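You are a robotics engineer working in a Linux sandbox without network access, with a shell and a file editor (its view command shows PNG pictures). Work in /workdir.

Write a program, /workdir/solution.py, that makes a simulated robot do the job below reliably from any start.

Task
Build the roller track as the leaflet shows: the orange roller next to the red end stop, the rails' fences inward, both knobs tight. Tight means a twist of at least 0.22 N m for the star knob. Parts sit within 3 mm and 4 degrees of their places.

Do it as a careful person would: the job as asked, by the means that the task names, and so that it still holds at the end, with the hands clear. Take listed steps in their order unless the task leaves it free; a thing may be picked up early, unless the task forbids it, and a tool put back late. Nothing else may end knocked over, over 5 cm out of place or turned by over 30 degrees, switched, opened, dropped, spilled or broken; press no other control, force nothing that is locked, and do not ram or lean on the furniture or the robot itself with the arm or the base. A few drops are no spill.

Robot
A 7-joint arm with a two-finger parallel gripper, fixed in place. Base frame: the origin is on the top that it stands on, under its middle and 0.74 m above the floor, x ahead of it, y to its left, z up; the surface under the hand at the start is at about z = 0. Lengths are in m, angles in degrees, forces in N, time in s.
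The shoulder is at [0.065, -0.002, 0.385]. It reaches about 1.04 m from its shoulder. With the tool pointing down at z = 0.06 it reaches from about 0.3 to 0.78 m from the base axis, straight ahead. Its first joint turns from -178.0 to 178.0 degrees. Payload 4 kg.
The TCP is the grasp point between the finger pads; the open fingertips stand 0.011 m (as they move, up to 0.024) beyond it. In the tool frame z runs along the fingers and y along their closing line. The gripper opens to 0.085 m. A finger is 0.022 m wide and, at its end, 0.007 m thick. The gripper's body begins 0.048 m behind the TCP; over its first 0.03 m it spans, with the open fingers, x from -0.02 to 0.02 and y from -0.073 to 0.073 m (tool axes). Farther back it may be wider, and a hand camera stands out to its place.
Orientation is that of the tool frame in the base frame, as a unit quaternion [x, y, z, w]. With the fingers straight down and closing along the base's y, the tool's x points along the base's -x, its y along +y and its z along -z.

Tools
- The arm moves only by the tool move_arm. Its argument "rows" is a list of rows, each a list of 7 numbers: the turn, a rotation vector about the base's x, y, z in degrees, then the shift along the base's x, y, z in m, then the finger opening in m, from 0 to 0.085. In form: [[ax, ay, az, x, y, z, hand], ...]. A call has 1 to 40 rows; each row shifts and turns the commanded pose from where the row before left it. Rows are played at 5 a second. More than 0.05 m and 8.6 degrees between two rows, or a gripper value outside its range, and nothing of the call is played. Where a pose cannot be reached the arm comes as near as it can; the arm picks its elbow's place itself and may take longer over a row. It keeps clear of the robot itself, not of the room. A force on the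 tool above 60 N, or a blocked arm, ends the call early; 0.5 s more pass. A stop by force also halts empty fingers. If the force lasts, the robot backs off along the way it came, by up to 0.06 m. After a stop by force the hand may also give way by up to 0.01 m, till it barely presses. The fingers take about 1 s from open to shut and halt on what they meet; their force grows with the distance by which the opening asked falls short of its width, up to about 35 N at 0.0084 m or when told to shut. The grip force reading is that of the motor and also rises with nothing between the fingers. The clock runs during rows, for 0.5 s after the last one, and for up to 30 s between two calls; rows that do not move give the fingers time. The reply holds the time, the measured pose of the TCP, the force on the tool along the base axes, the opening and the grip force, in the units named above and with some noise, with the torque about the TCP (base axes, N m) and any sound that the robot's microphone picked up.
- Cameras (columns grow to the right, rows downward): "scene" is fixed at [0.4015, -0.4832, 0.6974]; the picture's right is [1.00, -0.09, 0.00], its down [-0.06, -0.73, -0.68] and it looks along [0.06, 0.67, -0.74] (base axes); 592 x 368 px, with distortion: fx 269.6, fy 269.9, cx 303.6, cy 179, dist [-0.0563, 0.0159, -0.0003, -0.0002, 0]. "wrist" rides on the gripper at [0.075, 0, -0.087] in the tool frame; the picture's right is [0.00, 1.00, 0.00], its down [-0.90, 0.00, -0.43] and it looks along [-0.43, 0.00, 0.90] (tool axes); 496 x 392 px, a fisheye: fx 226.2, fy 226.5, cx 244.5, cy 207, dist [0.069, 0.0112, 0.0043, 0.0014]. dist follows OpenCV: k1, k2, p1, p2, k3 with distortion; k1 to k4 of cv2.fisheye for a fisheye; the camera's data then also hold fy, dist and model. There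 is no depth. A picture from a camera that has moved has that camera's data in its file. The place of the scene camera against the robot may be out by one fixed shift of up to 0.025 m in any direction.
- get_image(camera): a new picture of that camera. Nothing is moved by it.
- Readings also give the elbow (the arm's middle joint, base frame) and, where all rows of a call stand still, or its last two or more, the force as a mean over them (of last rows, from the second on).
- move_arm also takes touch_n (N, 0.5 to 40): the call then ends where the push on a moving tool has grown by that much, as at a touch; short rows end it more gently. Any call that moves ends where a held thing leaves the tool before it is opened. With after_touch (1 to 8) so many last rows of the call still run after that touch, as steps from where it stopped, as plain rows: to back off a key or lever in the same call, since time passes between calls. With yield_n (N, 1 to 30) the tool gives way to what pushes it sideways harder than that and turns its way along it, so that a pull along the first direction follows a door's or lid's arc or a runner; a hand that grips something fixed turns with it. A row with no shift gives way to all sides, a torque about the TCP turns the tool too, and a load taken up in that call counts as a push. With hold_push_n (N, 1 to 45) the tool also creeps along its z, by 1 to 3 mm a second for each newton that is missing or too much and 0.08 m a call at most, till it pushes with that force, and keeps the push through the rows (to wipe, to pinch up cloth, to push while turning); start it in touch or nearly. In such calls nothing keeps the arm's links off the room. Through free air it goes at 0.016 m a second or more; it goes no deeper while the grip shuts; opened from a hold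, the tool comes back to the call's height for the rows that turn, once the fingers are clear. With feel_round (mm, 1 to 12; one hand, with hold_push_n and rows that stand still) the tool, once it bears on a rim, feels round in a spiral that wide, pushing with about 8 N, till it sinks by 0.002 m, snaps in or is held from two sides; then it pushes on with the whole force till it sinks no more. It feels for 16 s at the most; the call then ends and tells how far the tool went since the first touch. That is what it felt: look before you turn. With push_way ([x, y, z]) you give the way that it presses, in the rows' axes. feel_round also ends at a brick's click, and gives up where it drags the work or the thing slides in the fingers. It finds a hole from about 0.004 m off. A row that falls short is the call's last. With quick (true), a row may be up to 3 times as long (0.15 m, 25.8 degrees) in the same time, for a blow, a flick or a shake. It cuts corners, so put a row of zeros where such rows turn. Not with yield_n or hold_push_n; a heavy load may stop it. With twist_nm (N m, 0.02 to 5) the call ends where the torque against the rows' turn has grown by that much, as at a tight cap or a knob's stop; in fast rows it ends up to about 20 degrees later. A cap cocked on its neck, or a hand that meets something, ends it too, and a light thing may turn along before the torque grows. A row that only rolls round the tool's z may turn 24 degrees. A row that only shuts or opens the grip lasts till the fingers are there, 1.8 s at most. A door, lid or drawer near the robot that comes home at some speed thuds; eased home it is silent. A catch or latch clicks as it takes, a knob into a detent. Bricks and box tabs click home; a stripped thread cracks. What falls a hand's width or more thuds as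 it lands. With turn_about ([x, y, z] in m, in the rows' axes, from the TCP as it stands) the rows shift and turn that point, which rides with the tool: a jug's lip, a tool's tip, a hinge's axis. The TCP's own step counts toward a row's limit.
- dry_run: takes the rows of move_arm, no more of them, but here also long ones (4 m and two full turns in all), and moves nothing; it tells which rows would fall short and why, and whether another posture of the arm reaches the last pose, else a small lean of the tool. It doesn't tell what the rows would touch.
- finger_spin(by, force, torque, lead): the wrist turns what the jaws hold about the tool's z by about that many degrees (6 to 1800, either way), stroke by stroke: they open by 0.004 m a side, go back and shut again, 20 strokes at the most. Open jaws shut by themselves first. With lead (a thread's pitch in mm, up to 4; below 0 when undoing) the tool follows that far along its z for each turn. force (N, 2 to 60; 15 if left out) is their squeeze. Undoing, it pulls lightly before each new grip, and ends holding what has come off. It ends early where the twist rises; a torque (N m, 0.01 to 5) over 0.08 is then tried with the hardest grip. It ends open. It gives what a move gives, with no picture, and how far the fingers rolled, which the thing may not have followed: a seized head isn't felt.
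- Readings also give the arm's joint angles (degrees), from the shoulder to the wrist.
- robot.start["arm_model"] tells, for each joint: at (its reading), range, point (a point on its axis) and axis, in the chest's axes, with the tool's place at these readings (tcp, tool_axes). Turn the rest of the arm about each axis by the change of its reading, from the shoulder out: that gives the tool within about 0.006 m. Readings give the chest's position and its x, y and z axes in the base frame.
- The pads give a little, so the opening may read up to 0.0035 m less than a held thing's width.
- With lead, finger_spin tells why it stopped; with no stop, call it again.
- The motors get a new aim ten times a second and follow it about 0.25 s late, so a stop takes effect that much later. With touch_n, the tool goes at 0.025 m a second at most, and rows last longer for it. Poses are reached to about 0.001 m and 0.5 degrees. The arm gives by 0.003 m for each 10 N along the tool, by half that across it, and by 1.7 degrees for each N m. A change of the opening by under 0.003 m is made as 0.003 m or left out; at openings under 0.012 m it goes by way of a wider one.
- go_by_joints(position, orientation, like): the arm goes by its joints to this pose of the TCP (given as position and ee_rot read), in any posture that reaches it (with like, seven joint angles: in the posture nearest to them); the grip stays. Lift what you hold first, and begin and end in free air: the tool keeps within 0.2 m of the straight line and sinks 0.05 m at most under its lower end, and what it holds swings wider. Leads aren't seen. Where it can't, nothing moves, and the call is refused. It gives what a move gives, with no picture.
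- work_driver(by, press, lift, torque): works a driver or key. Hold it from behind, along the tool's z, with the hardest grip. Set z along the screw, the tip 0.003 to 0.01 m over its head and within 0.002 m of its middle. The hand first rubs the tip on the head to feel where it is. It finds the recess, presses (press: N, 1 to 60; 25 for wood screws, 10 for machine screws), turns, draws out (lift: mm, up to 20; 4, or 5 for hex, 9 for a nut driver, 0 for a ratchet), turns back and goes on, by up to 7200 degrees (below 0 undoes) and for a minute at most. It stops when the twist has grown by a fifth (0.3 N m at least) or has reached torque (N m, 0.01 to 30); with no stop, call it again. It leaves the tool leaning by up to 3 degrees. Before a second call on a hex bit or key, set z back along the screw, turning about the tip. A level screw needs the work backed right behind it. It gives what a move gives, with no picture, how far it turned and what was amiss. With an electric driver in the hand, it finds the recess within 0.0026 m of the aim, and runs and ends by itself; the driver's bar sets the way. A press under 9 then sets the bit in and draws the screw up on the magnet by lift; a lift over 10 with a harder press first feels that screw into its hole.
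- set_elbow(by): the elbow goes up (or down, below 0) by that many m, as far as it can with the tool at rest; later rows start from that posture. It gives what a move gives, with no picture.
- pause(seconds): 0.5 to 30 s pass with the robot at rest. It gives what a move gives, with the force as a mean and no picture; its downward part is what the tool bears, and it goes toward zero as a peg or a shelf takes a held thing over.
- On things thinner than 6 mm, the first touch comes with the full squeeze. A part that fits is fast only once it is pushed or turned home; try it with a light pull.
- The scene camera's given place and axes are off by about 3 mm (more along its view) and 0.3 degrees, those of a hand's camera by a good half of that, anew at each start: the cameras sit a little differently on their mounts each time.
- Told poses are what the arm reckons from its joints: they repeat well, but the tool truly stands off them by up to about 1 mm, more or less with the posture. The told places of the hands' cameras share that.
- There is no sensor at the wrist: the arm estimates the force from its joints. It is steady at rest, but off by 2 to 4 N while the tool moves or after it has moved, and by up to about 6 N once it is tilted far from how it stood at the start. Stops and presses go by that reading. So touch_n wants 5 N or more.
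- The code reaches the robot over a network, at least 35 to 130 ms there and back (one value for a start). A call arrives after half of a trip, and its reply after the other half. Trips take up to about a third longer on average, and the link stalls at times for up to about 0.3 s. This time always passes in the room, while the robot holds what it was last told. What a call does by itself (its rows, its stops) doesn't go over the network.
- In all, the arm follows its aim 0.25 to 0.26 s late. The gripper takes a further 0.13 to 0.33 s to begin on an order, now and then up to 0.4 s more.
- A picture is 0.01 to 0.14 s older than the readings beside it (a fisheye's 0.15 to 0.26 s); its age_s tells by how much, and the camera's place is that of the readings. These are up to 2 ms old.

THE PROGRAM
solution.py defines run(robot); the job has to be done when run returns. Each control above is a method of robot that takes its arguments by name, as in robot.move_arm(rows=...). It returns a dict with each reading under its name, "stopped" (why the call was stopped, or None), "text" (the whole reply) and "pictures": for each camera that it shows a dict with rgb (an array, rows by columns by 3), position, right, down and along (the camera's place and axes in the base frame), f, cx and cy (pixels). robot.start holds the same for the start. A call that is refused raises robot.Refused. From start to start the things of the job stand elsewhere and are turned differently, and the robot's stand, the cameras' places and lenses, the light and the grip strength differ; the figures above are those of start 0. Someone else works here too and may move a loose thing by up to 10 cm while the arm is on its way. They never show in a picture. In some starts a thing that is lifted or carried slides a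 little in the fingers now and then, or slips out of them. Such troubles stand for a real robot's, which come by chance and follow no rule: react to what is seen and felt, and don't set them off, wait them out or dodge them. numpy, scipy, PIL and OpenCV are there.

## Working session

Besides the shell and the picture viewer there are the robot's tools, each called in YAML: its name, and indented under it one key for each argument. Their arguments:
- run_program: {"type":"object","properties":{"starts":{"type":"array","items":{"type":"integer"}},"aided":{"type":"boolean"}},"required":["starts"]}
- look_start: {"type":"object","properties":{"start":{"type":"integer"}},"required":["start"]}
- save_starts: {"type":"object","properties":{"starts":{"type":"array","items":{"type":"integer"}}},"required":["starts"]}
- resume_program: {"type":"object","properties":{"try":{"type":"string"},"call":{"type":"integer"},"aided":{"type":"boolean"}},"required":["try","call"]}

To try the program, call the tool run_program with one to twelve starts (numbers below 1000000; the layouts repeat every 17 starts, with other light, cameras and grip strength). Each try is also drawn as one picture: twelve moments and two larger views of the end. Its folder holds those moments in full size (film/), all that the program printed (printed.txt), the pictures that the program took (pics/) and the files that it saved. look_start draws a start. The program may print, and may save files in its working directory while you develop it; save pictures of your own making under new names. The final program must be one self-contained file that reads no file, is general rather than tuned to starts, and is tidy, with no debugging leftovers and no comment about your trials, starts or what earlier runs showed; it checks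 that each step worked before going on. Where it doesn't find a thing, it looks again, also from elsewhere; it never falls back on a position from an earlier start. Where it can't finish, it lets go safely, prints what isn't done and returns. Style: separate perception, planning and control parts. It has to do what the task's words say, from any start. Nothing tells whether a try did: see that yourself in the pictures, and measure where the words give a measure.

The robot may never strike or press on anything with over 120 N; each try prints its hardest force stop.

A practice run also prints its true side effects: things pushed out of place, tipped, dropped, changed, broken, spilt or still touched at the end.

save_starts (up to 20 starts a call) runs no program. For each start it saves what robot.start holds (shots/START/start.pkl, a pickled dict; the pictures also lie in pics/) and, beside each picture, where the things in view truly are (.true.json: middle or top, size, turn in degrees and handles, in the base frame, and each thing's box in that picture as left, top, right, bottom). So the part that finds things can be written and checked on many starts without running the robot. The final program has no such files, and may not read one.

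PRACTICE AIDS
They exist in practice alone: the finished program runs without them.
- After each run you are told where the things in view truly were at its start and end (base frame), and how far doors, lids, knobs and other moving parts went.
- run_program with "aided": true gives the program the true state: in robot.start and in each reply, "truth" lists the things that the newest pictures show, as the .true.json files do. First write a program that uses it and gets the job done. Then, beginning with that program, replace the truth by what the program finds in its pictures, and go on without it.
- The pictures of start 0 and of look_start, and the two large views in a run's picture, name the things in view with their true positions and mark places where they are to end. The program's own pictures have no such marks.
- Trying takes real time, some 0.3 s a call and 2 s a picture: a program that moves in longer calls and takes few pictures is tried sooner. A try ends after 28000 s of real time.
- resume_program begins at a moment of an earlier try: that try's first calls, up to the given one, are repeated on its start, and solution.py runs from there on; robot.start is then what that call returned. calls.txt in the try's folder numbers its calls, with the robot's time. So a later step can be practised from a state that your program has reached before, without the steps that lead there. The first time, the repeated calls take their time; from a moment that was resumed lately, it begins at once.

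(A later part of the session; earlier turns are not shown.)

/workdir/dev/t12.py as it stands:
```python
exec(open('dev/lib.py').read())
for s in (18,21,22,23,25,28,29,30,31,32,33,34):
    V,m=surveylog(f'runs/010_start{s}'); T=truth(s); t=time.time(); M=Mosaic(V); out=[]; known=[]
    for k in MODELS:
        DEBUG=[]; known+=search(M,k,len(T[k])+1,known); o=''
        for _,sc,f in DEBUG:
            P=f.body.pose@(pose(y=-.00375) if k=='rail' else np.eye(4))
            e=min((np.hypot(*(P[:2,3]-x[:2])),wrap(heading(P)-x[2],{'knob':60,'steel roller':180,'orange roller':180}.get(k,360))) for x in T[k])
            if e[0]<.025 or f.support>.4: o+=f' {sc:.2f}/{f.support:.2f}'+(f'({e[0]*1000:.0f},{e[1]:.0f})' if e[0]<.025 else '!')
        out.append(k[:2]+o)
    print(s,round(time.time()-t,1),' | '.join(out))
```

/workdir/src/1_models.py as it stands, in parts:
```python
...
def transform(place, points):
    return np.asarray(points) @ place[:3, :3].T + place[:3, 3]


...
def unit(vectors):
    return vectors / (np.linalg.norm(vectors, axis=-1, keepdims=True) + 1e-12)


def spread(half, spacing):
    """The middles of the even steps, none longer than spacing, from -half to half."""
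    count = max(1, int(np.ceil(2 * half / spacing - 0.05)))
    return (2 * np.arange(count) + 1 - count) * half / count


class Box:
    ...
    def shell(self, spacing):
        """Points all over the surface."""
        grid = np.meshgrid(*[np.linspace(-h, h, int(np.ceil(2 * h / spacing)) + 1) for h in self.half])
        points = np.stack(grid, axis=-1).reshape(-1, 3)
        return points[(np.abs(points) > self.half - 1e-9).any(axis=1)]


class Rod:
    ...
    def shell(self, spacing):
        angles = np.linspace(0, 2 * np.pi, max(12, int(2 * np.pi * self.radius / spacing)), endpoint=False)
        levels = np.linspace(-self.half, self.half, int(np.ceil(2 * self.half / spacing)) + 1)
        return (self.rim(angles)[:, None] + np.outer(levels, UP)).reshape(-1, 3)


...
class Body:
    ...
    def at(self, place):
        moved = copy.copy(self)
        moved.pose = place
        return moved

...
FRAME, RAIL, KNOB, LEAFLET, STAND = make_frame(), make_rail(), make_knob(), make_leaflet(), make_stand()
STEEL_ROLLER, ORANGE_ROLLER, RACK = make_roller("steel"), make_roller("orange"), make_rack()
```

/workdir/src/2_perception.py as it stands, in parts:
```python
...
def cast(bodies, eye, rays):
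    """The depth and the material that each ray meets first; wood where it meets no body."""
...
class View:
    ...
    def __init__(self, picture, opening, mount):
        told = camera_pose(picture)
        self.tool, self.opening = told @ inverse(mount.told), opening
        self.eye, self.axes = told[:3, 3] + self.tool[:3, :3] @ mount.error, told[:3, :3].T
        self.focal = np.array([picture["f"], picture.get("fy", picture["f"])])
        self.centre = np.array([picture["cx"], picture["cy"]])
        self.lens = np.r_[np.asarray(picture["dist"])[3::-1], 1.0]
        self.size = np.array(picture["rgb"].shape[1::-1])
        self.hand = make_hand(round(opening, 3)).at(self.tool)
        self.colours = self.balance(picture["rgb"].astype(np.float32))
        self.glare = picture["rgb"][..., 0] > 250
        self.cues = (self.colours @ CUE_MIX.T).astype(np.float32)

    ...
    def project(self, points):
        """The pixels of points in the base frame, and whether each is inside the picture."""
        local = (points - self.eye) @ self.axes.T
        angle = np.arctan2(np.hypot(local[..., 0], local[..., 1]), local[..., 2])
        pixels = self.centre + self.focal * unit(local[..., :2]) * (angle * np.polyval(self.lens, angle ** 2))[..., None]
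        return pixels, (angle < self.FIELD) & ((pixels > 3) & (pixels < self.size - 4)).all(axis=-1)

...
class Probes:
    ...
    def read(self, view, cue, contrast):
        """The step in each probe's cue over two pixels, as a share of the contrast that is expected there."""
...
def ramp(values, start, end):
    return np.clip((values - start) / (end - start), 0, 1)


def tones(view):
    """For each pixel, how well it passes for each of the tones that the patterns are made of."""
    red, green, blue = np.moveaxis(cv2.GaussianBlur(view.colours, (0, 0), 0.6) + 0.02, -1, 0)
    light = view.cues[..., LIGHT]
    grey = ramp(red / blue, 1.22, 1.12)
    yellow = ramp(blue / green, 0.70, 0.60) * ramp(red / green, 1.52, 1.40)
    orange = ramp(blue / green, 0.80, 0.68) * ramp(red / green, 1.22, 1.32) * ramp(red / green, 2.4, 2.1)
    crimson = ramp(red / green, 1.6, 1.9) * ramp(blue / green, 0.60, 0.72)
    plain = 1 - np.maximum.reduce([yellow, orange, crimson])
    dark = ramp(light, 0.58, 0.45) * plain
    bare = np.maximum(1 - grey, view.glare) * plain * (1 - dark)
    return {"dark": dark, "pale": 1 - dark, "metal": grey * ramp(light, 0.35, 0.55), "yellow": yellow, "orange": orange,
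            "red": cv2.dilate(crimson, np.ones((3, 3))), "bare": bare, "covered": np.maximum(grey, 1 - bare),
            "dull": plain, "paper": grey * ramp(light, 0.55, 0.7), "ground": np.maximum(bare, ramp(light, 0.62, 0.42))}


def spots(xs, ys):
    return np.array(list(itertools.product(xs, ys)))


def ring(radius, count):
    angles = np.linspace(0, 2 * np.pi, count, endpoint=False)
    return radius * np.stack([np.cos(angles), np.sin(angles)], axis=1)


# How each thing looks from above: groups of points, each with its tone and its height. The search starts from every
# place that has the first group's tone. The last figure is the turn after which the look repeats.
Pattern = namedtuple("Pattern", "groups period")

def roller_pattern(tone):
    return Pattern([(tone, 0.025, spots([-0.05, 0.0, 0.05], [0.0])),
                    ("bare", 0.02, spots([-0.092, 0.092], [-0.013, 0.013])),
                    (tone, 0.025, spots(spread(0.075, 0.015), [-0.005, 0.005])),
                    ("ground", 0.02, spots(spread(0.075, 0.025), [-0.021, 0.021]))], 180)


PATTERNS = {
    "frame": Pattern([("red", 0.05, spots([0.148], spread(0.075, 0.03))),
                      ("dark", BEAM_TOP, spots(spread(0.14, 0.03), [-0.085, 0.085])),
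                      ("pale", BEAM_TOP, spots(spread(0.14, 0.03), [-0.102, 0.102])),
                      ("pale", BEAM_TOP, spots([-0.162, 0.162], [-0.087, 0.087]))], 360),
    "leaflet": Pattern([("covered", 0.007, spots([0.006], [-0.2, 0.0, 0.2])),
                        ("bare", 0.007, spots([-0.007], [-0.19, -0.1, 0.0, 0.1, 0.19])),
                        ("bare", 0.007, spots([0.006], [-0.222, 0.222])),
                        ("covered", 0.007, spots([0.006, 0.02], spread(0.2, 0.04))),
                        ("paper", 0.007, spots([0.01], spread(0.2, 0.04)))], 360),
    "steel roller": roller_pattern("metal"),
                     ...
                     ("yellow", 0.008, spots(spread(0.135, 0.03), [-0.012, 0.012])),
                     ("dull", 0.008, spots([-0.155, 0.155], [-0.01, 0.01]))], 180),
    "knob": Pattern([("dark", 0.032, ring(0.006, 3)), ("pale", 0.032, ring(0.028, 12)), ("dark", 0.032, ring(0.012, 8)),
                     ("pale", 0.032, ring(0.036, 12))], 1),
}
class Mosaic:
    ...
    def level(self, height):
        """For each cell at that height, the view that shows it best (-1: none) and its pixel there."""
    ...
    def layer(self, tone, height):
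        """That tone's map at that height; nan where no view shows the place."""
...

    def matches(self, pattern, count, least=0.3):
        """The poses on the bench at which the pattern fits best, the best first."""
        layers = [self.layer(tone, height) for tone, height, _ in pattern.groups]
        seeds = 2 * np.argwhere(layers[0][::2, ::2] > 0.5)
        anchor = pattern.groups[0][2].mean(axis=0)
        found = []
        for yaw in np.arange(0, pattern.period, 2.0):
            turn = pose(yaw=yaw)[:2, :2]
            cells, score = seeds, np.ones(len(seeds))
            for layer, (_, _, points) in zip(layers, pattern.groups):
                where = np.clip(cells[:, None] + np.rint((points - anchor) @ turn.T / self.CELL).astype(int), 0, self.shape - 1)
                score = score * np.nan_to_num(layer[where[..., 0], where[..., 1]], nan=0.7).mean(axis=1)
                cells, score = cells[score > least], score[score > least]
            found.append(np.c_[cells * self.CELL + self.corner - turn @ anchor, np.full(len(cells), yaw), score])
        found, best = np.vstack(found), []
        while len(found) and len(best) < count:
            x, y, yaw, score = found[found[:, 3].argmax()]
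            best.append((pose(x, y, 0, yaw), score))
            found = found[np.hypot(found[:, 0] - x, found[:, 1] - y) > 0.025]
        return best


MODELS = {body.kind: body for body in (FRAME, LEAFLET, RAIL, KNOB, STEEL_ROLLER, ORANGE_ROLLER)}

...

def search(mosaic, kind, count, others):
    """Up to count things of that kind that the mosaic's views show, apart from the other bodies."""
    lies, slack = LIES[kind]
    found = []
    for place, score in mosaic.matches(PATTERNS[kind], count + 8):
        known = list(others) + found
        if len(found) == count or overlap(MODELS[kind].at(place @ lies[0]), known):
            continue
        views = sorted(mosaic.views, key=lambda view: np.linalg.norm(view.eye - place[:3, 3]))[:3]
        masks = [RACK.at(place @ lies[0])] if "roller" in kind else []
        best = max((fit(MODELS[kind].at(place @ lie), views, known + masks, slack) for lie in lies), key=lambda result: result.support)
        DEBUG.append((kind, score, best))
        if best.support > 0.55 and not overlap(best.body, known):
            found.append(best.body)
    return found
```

View /workdir/m1.png

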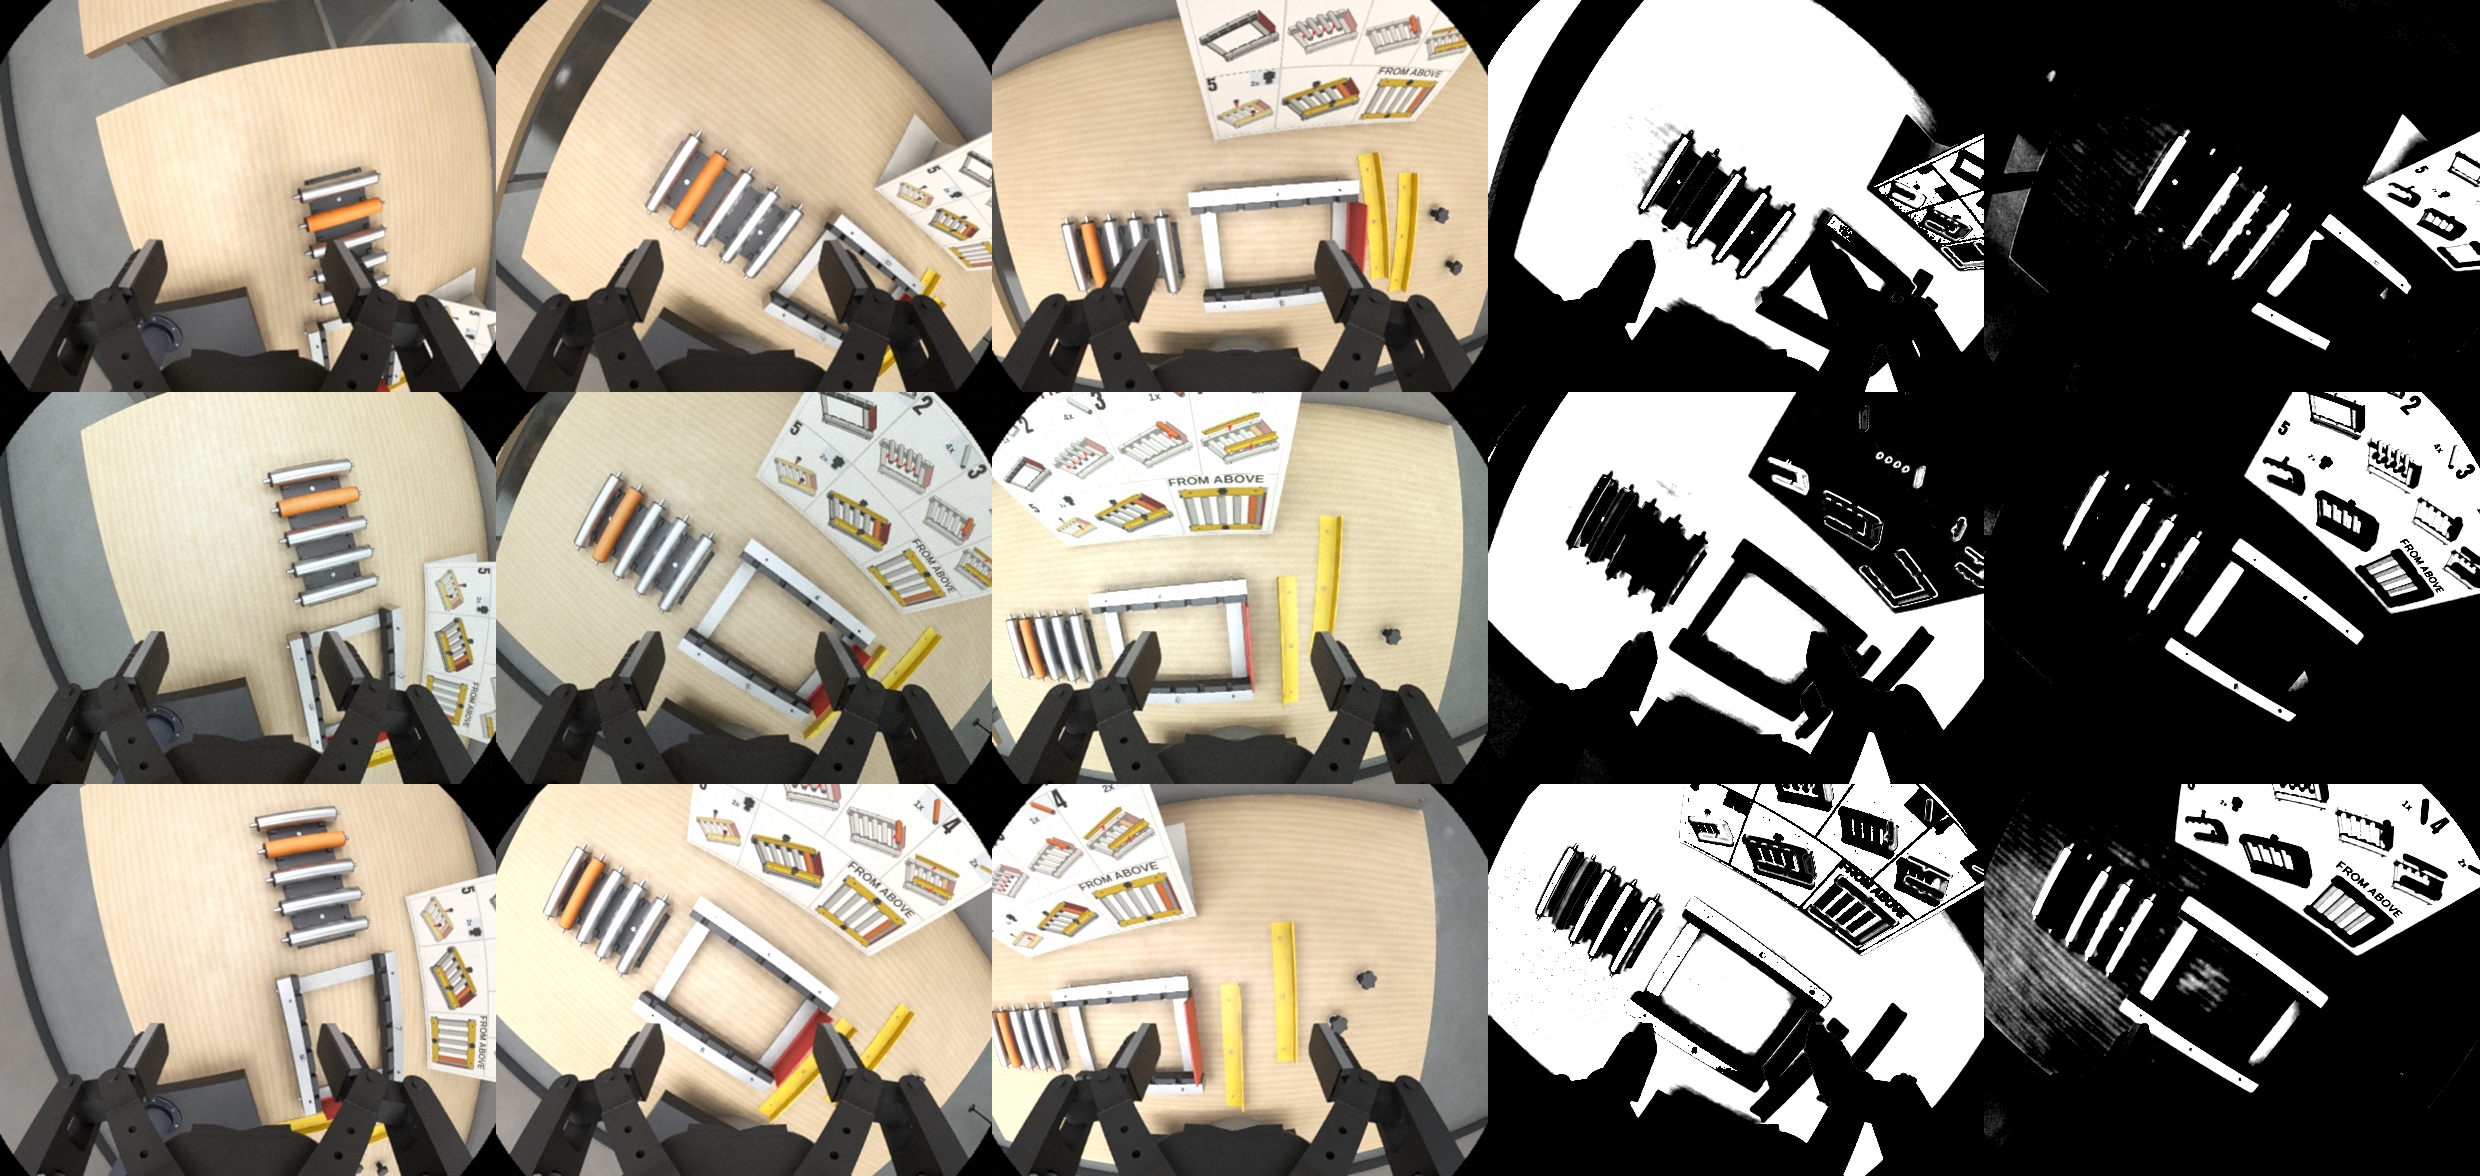

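```bash
cd /workdir; python - <<'E'
s=open('src/2_perception.py').read()
s=s.replace('''        self.glare = picture["rgb"][..., 0] > 250
''','')
s=s.replace("bare = np.maximum(1 - grey, view.glare) * plain * (1 - dark)","bare = (1 - grey) * plain * (1 - dark)")
s=s.replace("grey = ramp(red / blue, 1.22, 1.12)","grey = ramp(red / blue, 1.19, 1.10)")
s=s.replace('''"covered": np.maximum(grey, 1 - bare),''','''"covered": 1 - bare,''')
s=s.replace("spots([0.006], [-0.222, 0.222])","spots([0.002], [-0.226, 0.226])")
s=s.replace('''    def matches(self, pattern, count, least=0.3):
        """The poses on the bench at which the pattern fits best, the best first."""
        layers = [self.layer(tone, height) for tone, height, _ in pattern.groups]
        seeds = 2 * np.argwhere(layers[0][::2, ::2] > 0.5)
''','''    def in_the_open(self, cells, height, bodies):
        """Those of the cells that the bodies neither fill nor hide."""
        points = np.c_[cells * self.CELL + self.corner, np.full(len(cells), height)]
        source, free = self.level(height)[0][tuple(cells.T)], np.ones(len(cells), bool)
        for index, view in enumerate(self.views):
            sight = points[source == index] - view.eye
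            free[source == index] = cast(bodies, view.eye, unit(sight))[0] > np.linalg.norm(sight, axis=1) + 0.012
        return cells[free]

    def matches(self, pattern, count, others):
        """The poses on the bench at which the pattern fits best, the best first."""
        layers = [self.layer(tone, height) for tone, height, _ in pattern.groups]
        seeds = self.in_the_open(2 * np.argwhere(layers[0][::2, ::2] > 0.5), pattern.groups[0][1], others)
''')
s=s.replace("score > least","score > pattern.least")
s=s.replace('''place that has the first group's tone. The last figure is the turn after which the look repeats.
Pattern = namedtuple("Pattern", "groups period")''','''place that has the first group's tone. Then come the turn after which the look repeats, and the least score.
Pattern = namedtuple("Pattern", "groups period least")''')
s=s.replace("[-0.021, 0.021]))], 180)","[-0.021, 0.021]))], 180, 0.45)").replace("[-0.087, 0.087]))], 360)","[-0.087, 0.087]))], 360, 0.25)").replace("spread(0.2, 0.04)))], 360)","spread(0.2, 0.04)))], 360, 0.25)").replace("[-0.01, 0.01]))], 180)","[-0.01, 0.01]))], 180, 0.55)").replace("ring(0.036, 12))], 1)","ring(0.036, 12))], 1, 0.45)")
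s=s.replace("mosaic.matches(PATTERNS[kind], count + 8)","mosaic.matches(PATTERNS[kind], count + 8, others)")
s=s.replace('''        views = sorted(mosaic.views, key=lambda view: np.linalg.norm(view.eye - place[:3, 3]))[:3]
''','''        views = [max(mosaic.views, key=lambda view: clarity(view, MODELS[kind].at(place @ lies[0]), known))]
''')
s=s.replace('''def search(mosaic''','''def clarity(view, body, others):
    """How well a view shows a body: the share of it that is in sight, squared, over its distance."""
    points = transform(body.pose, body.shell(0.04))[::3]
    sight = points - view.eye
    distance = np.linalg.norm(sight, axis=1)
    shown = view.project(points)[1] & (cast([view.hand] + list(others), view.eye, unit(sight))[0] > distance)
    return shown.mean() ** 2 / distance.mean()


def search(mosaic''')
s=s.replace("(FRAME, LEAFLET, RAIL, KNOB, STEEL_ROLLER, ORANGE_ROLLER)}","(FRAME, LEAFLET, ORANGE_ROLLER, RAIL, KNOB, STEEL_ROLLER)}")
open('src/2_perception.py','w').write(s)
E
sed -i 's/for s in (18,21,22,23,25,28,29,30,31,32,33,34):/for s in (18,21,22,23,25,28,29,30,31,32,33,34,0,1,4,6,11,12,13,14,15):/; s#runs/010_start{s}#runs/0{10 if s>16 else "09"}_start{s}#' dev/t12.py; python dev/t12.py
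```

```text
18 9.2 fr 0.82/0.96(1,-0) | le 0.34/0.84(5,0) 0.31/0.47! | or 0.99/0.88(2,-0) | ra 1.00/0.90(1,-0) 0.91/0.87(0,0) | kn 1.00/0.98(0,0) 1.00/0.99(0,-1) 0.72/0.44! 0.66/0.41! | st 1.00/0.83(1,-0) 0.99/0.86(1,-0) 0.98/0.89(1,-0) 0.97/0.85(1,-0)
21 8.8 fr 0.88/0.97(2,-0) | le 0.63/0.83(4,0) 0.43/0.68! | or 0.91/0.90(2,-0) | ra 0.98/0.98(2,0) 0.74/0.97(2,-0) | kn 0.84/0.97(2,-2) 0.60/0.47! 0.58/0.44! | st 1.00/0.85(1,-0) 1.00/0.81(1,-0) 1.00/0.83(1,-0) 0.96/0.82(5,-0)
22 8.1 fr 0.76/0.91(1,0) | le 0.69/0.88(4,0) 0.43/0.59! | or 1.00/0.87(1,0) | ra 0.99/0.90(1,-0) 0.88/0.92(1,1) | kn 1.00/0.98(2,-0) 0.99/1.00(1,0) 0.69/0.49! 0.51/0.48! | st 0.99/0.86(1,0) 0.98/0.87(1,0) 0.97/0.82(1,0) 0.94/0.86(0,0)
23 7.8 fr 0.54/0.95(2,-0) | le 0.83/1.00(4,-0) 0.58/0.58! | or 0.92/1.00(2,-0) | ra 1.00/0.92(0,0) 0.91/0.86(1,0) | kn 1.00/0.97(1,0) 1.00/0.99(0,0) 0.68/0.46! 0.61/0.40! 0.61/0.45! 0.55/0.42! | st 0.99/0.76(1,-0) 0.96/0.78(2,-0) 0.92/0.77(1,-0) 0.82/0.75(1,-0)
25 8.1 fr 0.93/0.97(2,0) | le 0.68/0.82(4,-0) 0.36/0.58! | or 1.00/0.90(3,1) | ra 0.96/0.85(4,-0) 0.82/0.90(3,-0) | kn 1.00/1.00(3,1) 0.98/0.96(4,-0) 0.57/0.41! | st 1.00/0.81(2,-0) 1.00/0.80(2,-0) 0.98/0.83(2,-0) 0.94/0.83(6,-0)
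28 8.3 fr 0.73/0.96(3,-0) | le 0.60/1.00(3,0) 0.59/0.53! 0.54/0.52! 0.53/0.49! 0.47/0.52! | or 0.94/0.92(2,-0) | ra 0.97/0.79(2,-1) 0.83/0.92(1,-0) | kn 1.00/0.97(1,-0) 1.00/1.00(1,1) 0.69/0.51! 0.64/0.43! 0.58/0.48! 0.55/0.54! 0.55/0.49! | st 0.99/0.79(3,-1) 0.97/0.77(3,0) 0.97/0.78(2,-0) 0.93/0.78(3,0)
29 8.2 fr 0.77/0.96(1,0) | le 0.67/0.79(4,0) 0.42/0.58! | or 0.99/0.92(1,0) | ra 1.00/0.87(1,0) 0.99/0.89(0,0) | kn 1.00/1.00(1,-1) 0.99/0.97(1,0) 0.63/0.40! 0.58/0.41! 0.56/0.50! 0.56/0.43! 0.55/0.48! | st 1.00/0.85(1,0) 1.00/0.87(1,0) 0.99/0.85(1,-0) 0.98/0.89(1,0)
30 8.4 fr 0.86/0.95(2,-0) | le 0.63/0.96(4,1) 0.38/0.27(22,1) | or 1.00/0.83(2,-0) | ra 0.98/0.82(2,-0) 0.87/0.84(2,-1) | kn 0.95/0.89(3,-1) 0.91/0.97(2,0) 0.58/0.43! | st 1.00/0.76(3,-0) 1.00/0.74(2,-0) 0.98/0.73(2,-0) 0.98/0.75(2,-0)
31 8.9 fr 0.88/0.93(1,-0) | le 0.67/0.44! 0.59/0.47! 0.52/0.45! 0.51/1.00(8,1) 0.45/0.52! 0.45/0.48! 0.44/0.42! | or 0.86/0.81(2,0) | ra 1.00/0.78(2,0) 1.00/0.95(2,0) | kn 1.00/0.97(0,-2) 1.00/0.96(1,-0) 0.80/0.44! 0.64/0.45! | st 0.98/0.65(2,-0) 0.97/0.72(2,-0) 0.96/0.61(1,0) 0.93/0.73(2,-0)
32 7.3 fr 0.75/0.94(2,-0) | le 0.86/1.00(4,-0) 0.54/0.60! | or 1.00/1.00(2,0) | ra 1.00/0.94(1,0) 0.89/0.94(1,-0) | kn 1.00/0.99(2,1) 1.00/0.97(1,2) 0.63/0.44! 0.60/0.45! | st 0.97/0.74(1,-0) 0.96/0.77(1,-0) 0.95/0.70(2,0) 0.93/0.78(2,0)
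33 7.7 fr 0.68/0.95(1,0) | le 0.68/0.43! 0.66/1.00(5,0) 0.64/0.44! 0.62/0.43! 0.60/0.53! 0.57/0.51! 0.57/0.49! 0.51/0.53! 0.50/0.51! 0.45/0.55! | or 0.99/0.93(1,0) | ra 0.98/0.95(1,0) 0.92/0.88(1,-0) | kn 1.00/0.99(1,0) 1.00/0.98(1,-0) 0.82/0.43! 0.70/0.42! 0.63/0.44! | st 1.00/0.77(0,-0) 1.00/0.80(0,-0) 0.98/0.82(0,-0) 0.97/0.64(5,-3)
34 7.4 fr 0.86/0.96(3,-0) | le 0.66/1.00(4,-1) 0.46/0.61! | or 0.89/0.91(2,-0) | ra 1.00/0.98(2,-0) 0.92/0.78(3,0) 0.55/0.79! | kn 1.00/1.00(3,0) 0.93/0.99(3,-0) 0.68/0.49! 0.63/0.43! 0.61/0.46! | st 1.00/0.79(2,-0) 1.00/0.81(2,-1) 0.99/0.79(2,-1) 0.99/0.82(2,-0)
0 6.4 fr 0.85/0.93(2,-0) | le 0.81/1.00(1,-1) 0.44/1.00(7,1) | or 0.90/0.39(20,-2) 0.55/0.37(19,-1) | ra 0.94/0.98(1,-0) 0.80/0.79(2,0) 0.56/0.57! | kn 1.00/0.99(1,0) 1.00/1.00(1,-2) 0.55/0.41! | st 1.00/0.88(2,-0) 0.98/0.86(2,-0) 0.97/0.79(5,-4) 0.76/0.86(2,-1)
1 5.8 fr 0.89/0.95(1,0) | le 0.78/0.72! 0.77/0.49! 0.75/0.67! | or 0.73/0.94(2,0) | ra 1.00/0.95(1,-0) 0.93/0.91(1,0) | kn 1.00/1.00(1,-0) 0.99/0.99(1,-1) 0.70/0.41! | st 0.99/0.59(2,-2) 0.96/0.84(2,-0) 0.90/0.78(2,0) 0.82/0.84(2,-0)
4 6.8 fr 0.91/0.91(2,-0) | le 0.59/0.71! 0.57/1.00! | or 0.53/0.96(3,-8) | ra 0.97/0.98(2,0) 0.78/0.98(3,-0) | kn 0.78/0.98(3,-1) 0.52/0.95(2,-3) | st 0.93/0.69(9,7) 0.91/0.75(3,-0) 0.75/0.39(17,-2) 0.66/0.70(2,-1)
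6 6.2 fr 0.71/0.95(2,0) | le 0.85/0.96(4,-0) 0.50/0.73! | or 0.98/0.90(1,0) | ra 1.00/0.89(2,0) 1.00/0.98(1,0) 0.55/0.70! | kn 0.61/0.44! 0.56/0.89(2,1) 0.54/0.45! | st 0.99/0.66(3,-3) 0.96/0.66(1,-0) 0.94/0.79(1,-0) 0.92/0.73(1,0)
11 6.6 fr 0.60/0.91(4,-0) | le 0.58/1.00(1,0) 0.44/0.81(9,0) 0.42/0.70! | or 0.69/0.92(3,-0) | ra 0.90/0.73(5,-1) 0.69/0.89(4,-0) | kn 1.00/0.99(3,-1) 0.98/0.95(4,-1) 0.72/0.43! 0.63/0.49! 0.62/0.43! 0.61/0.45! 0.61/0.48! 0.61/0.50! | st 0.99/0.70(3,-1) 0.99/0.65(4,-0) 0.99/0.54(6,-1) 0.90/0.66(5,-0) 0.86/0.15(8,8)
12 6.2 fr 0.87/0.96(3,-0) | le 0.80/0.76! 0.74/0.76! | or 1.00/0.89(3,0) | ra 1.00/0.91(3,0) 1.00/0.95(3,0) | kn 1.00/0.99(2,1) 1.00/0.99(2,-1) 0.74/0.42! 0.65/0.45! 0.56/0.42! | st 1.00/0.92(2,-0) 0.99/0.84(4,0) 0.99/0.66(3,3) 0.94/0.89(2,-0)
13 5.9 fr 0.73/0.91(3,0) | le 0.66/0.96(5,0) | or 0.87/0.91(6,0) | ra 0.56/0.50! | kn 0.80/0.96(4,0) 0.68/0.43! 0.64/0.97(3,1) 0.58/0.43! 0.56/0.42! | st 0.99/0.71(3,-0) 0.97/0.70(4,0) 0.96/0.71(3,-0) 0.73/0.70(6,-1)
14 7.3 fr 0.88/0.93(1,0) | le 0.59/1.00(8,0) 0.55/1.00! | or 0.59/0.88(5,-6) | ra 1.00/0.91(1,0) 0.71/0.87(1,0) | kn 1.00/0.99(1,-1) 0.64/0.95(1,-0) | st 0.97/0.77(2,0) 0.89/0.67(3,-4) 0.80/0.72(4,-0)
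15 6.0 fr 0.87/0.94(2,0) | le 0.75/0.66(9,-0) 0.46/0.00(23,4) | or 1.00/0.94(2,0) | ra 1.00/0.97(1,0) 1.00/0.98(2,-0) | kn 1.00/0.98(2,2) 0.66/0.97(4,-1) 0.62/0.46! 0.55/0.48! 0.52/0.51! | st 1.00/0.87(2,0) 0.97/0.88(3,0) 0.96/0.87(2,0) 0.95/0.84(3,0)
```

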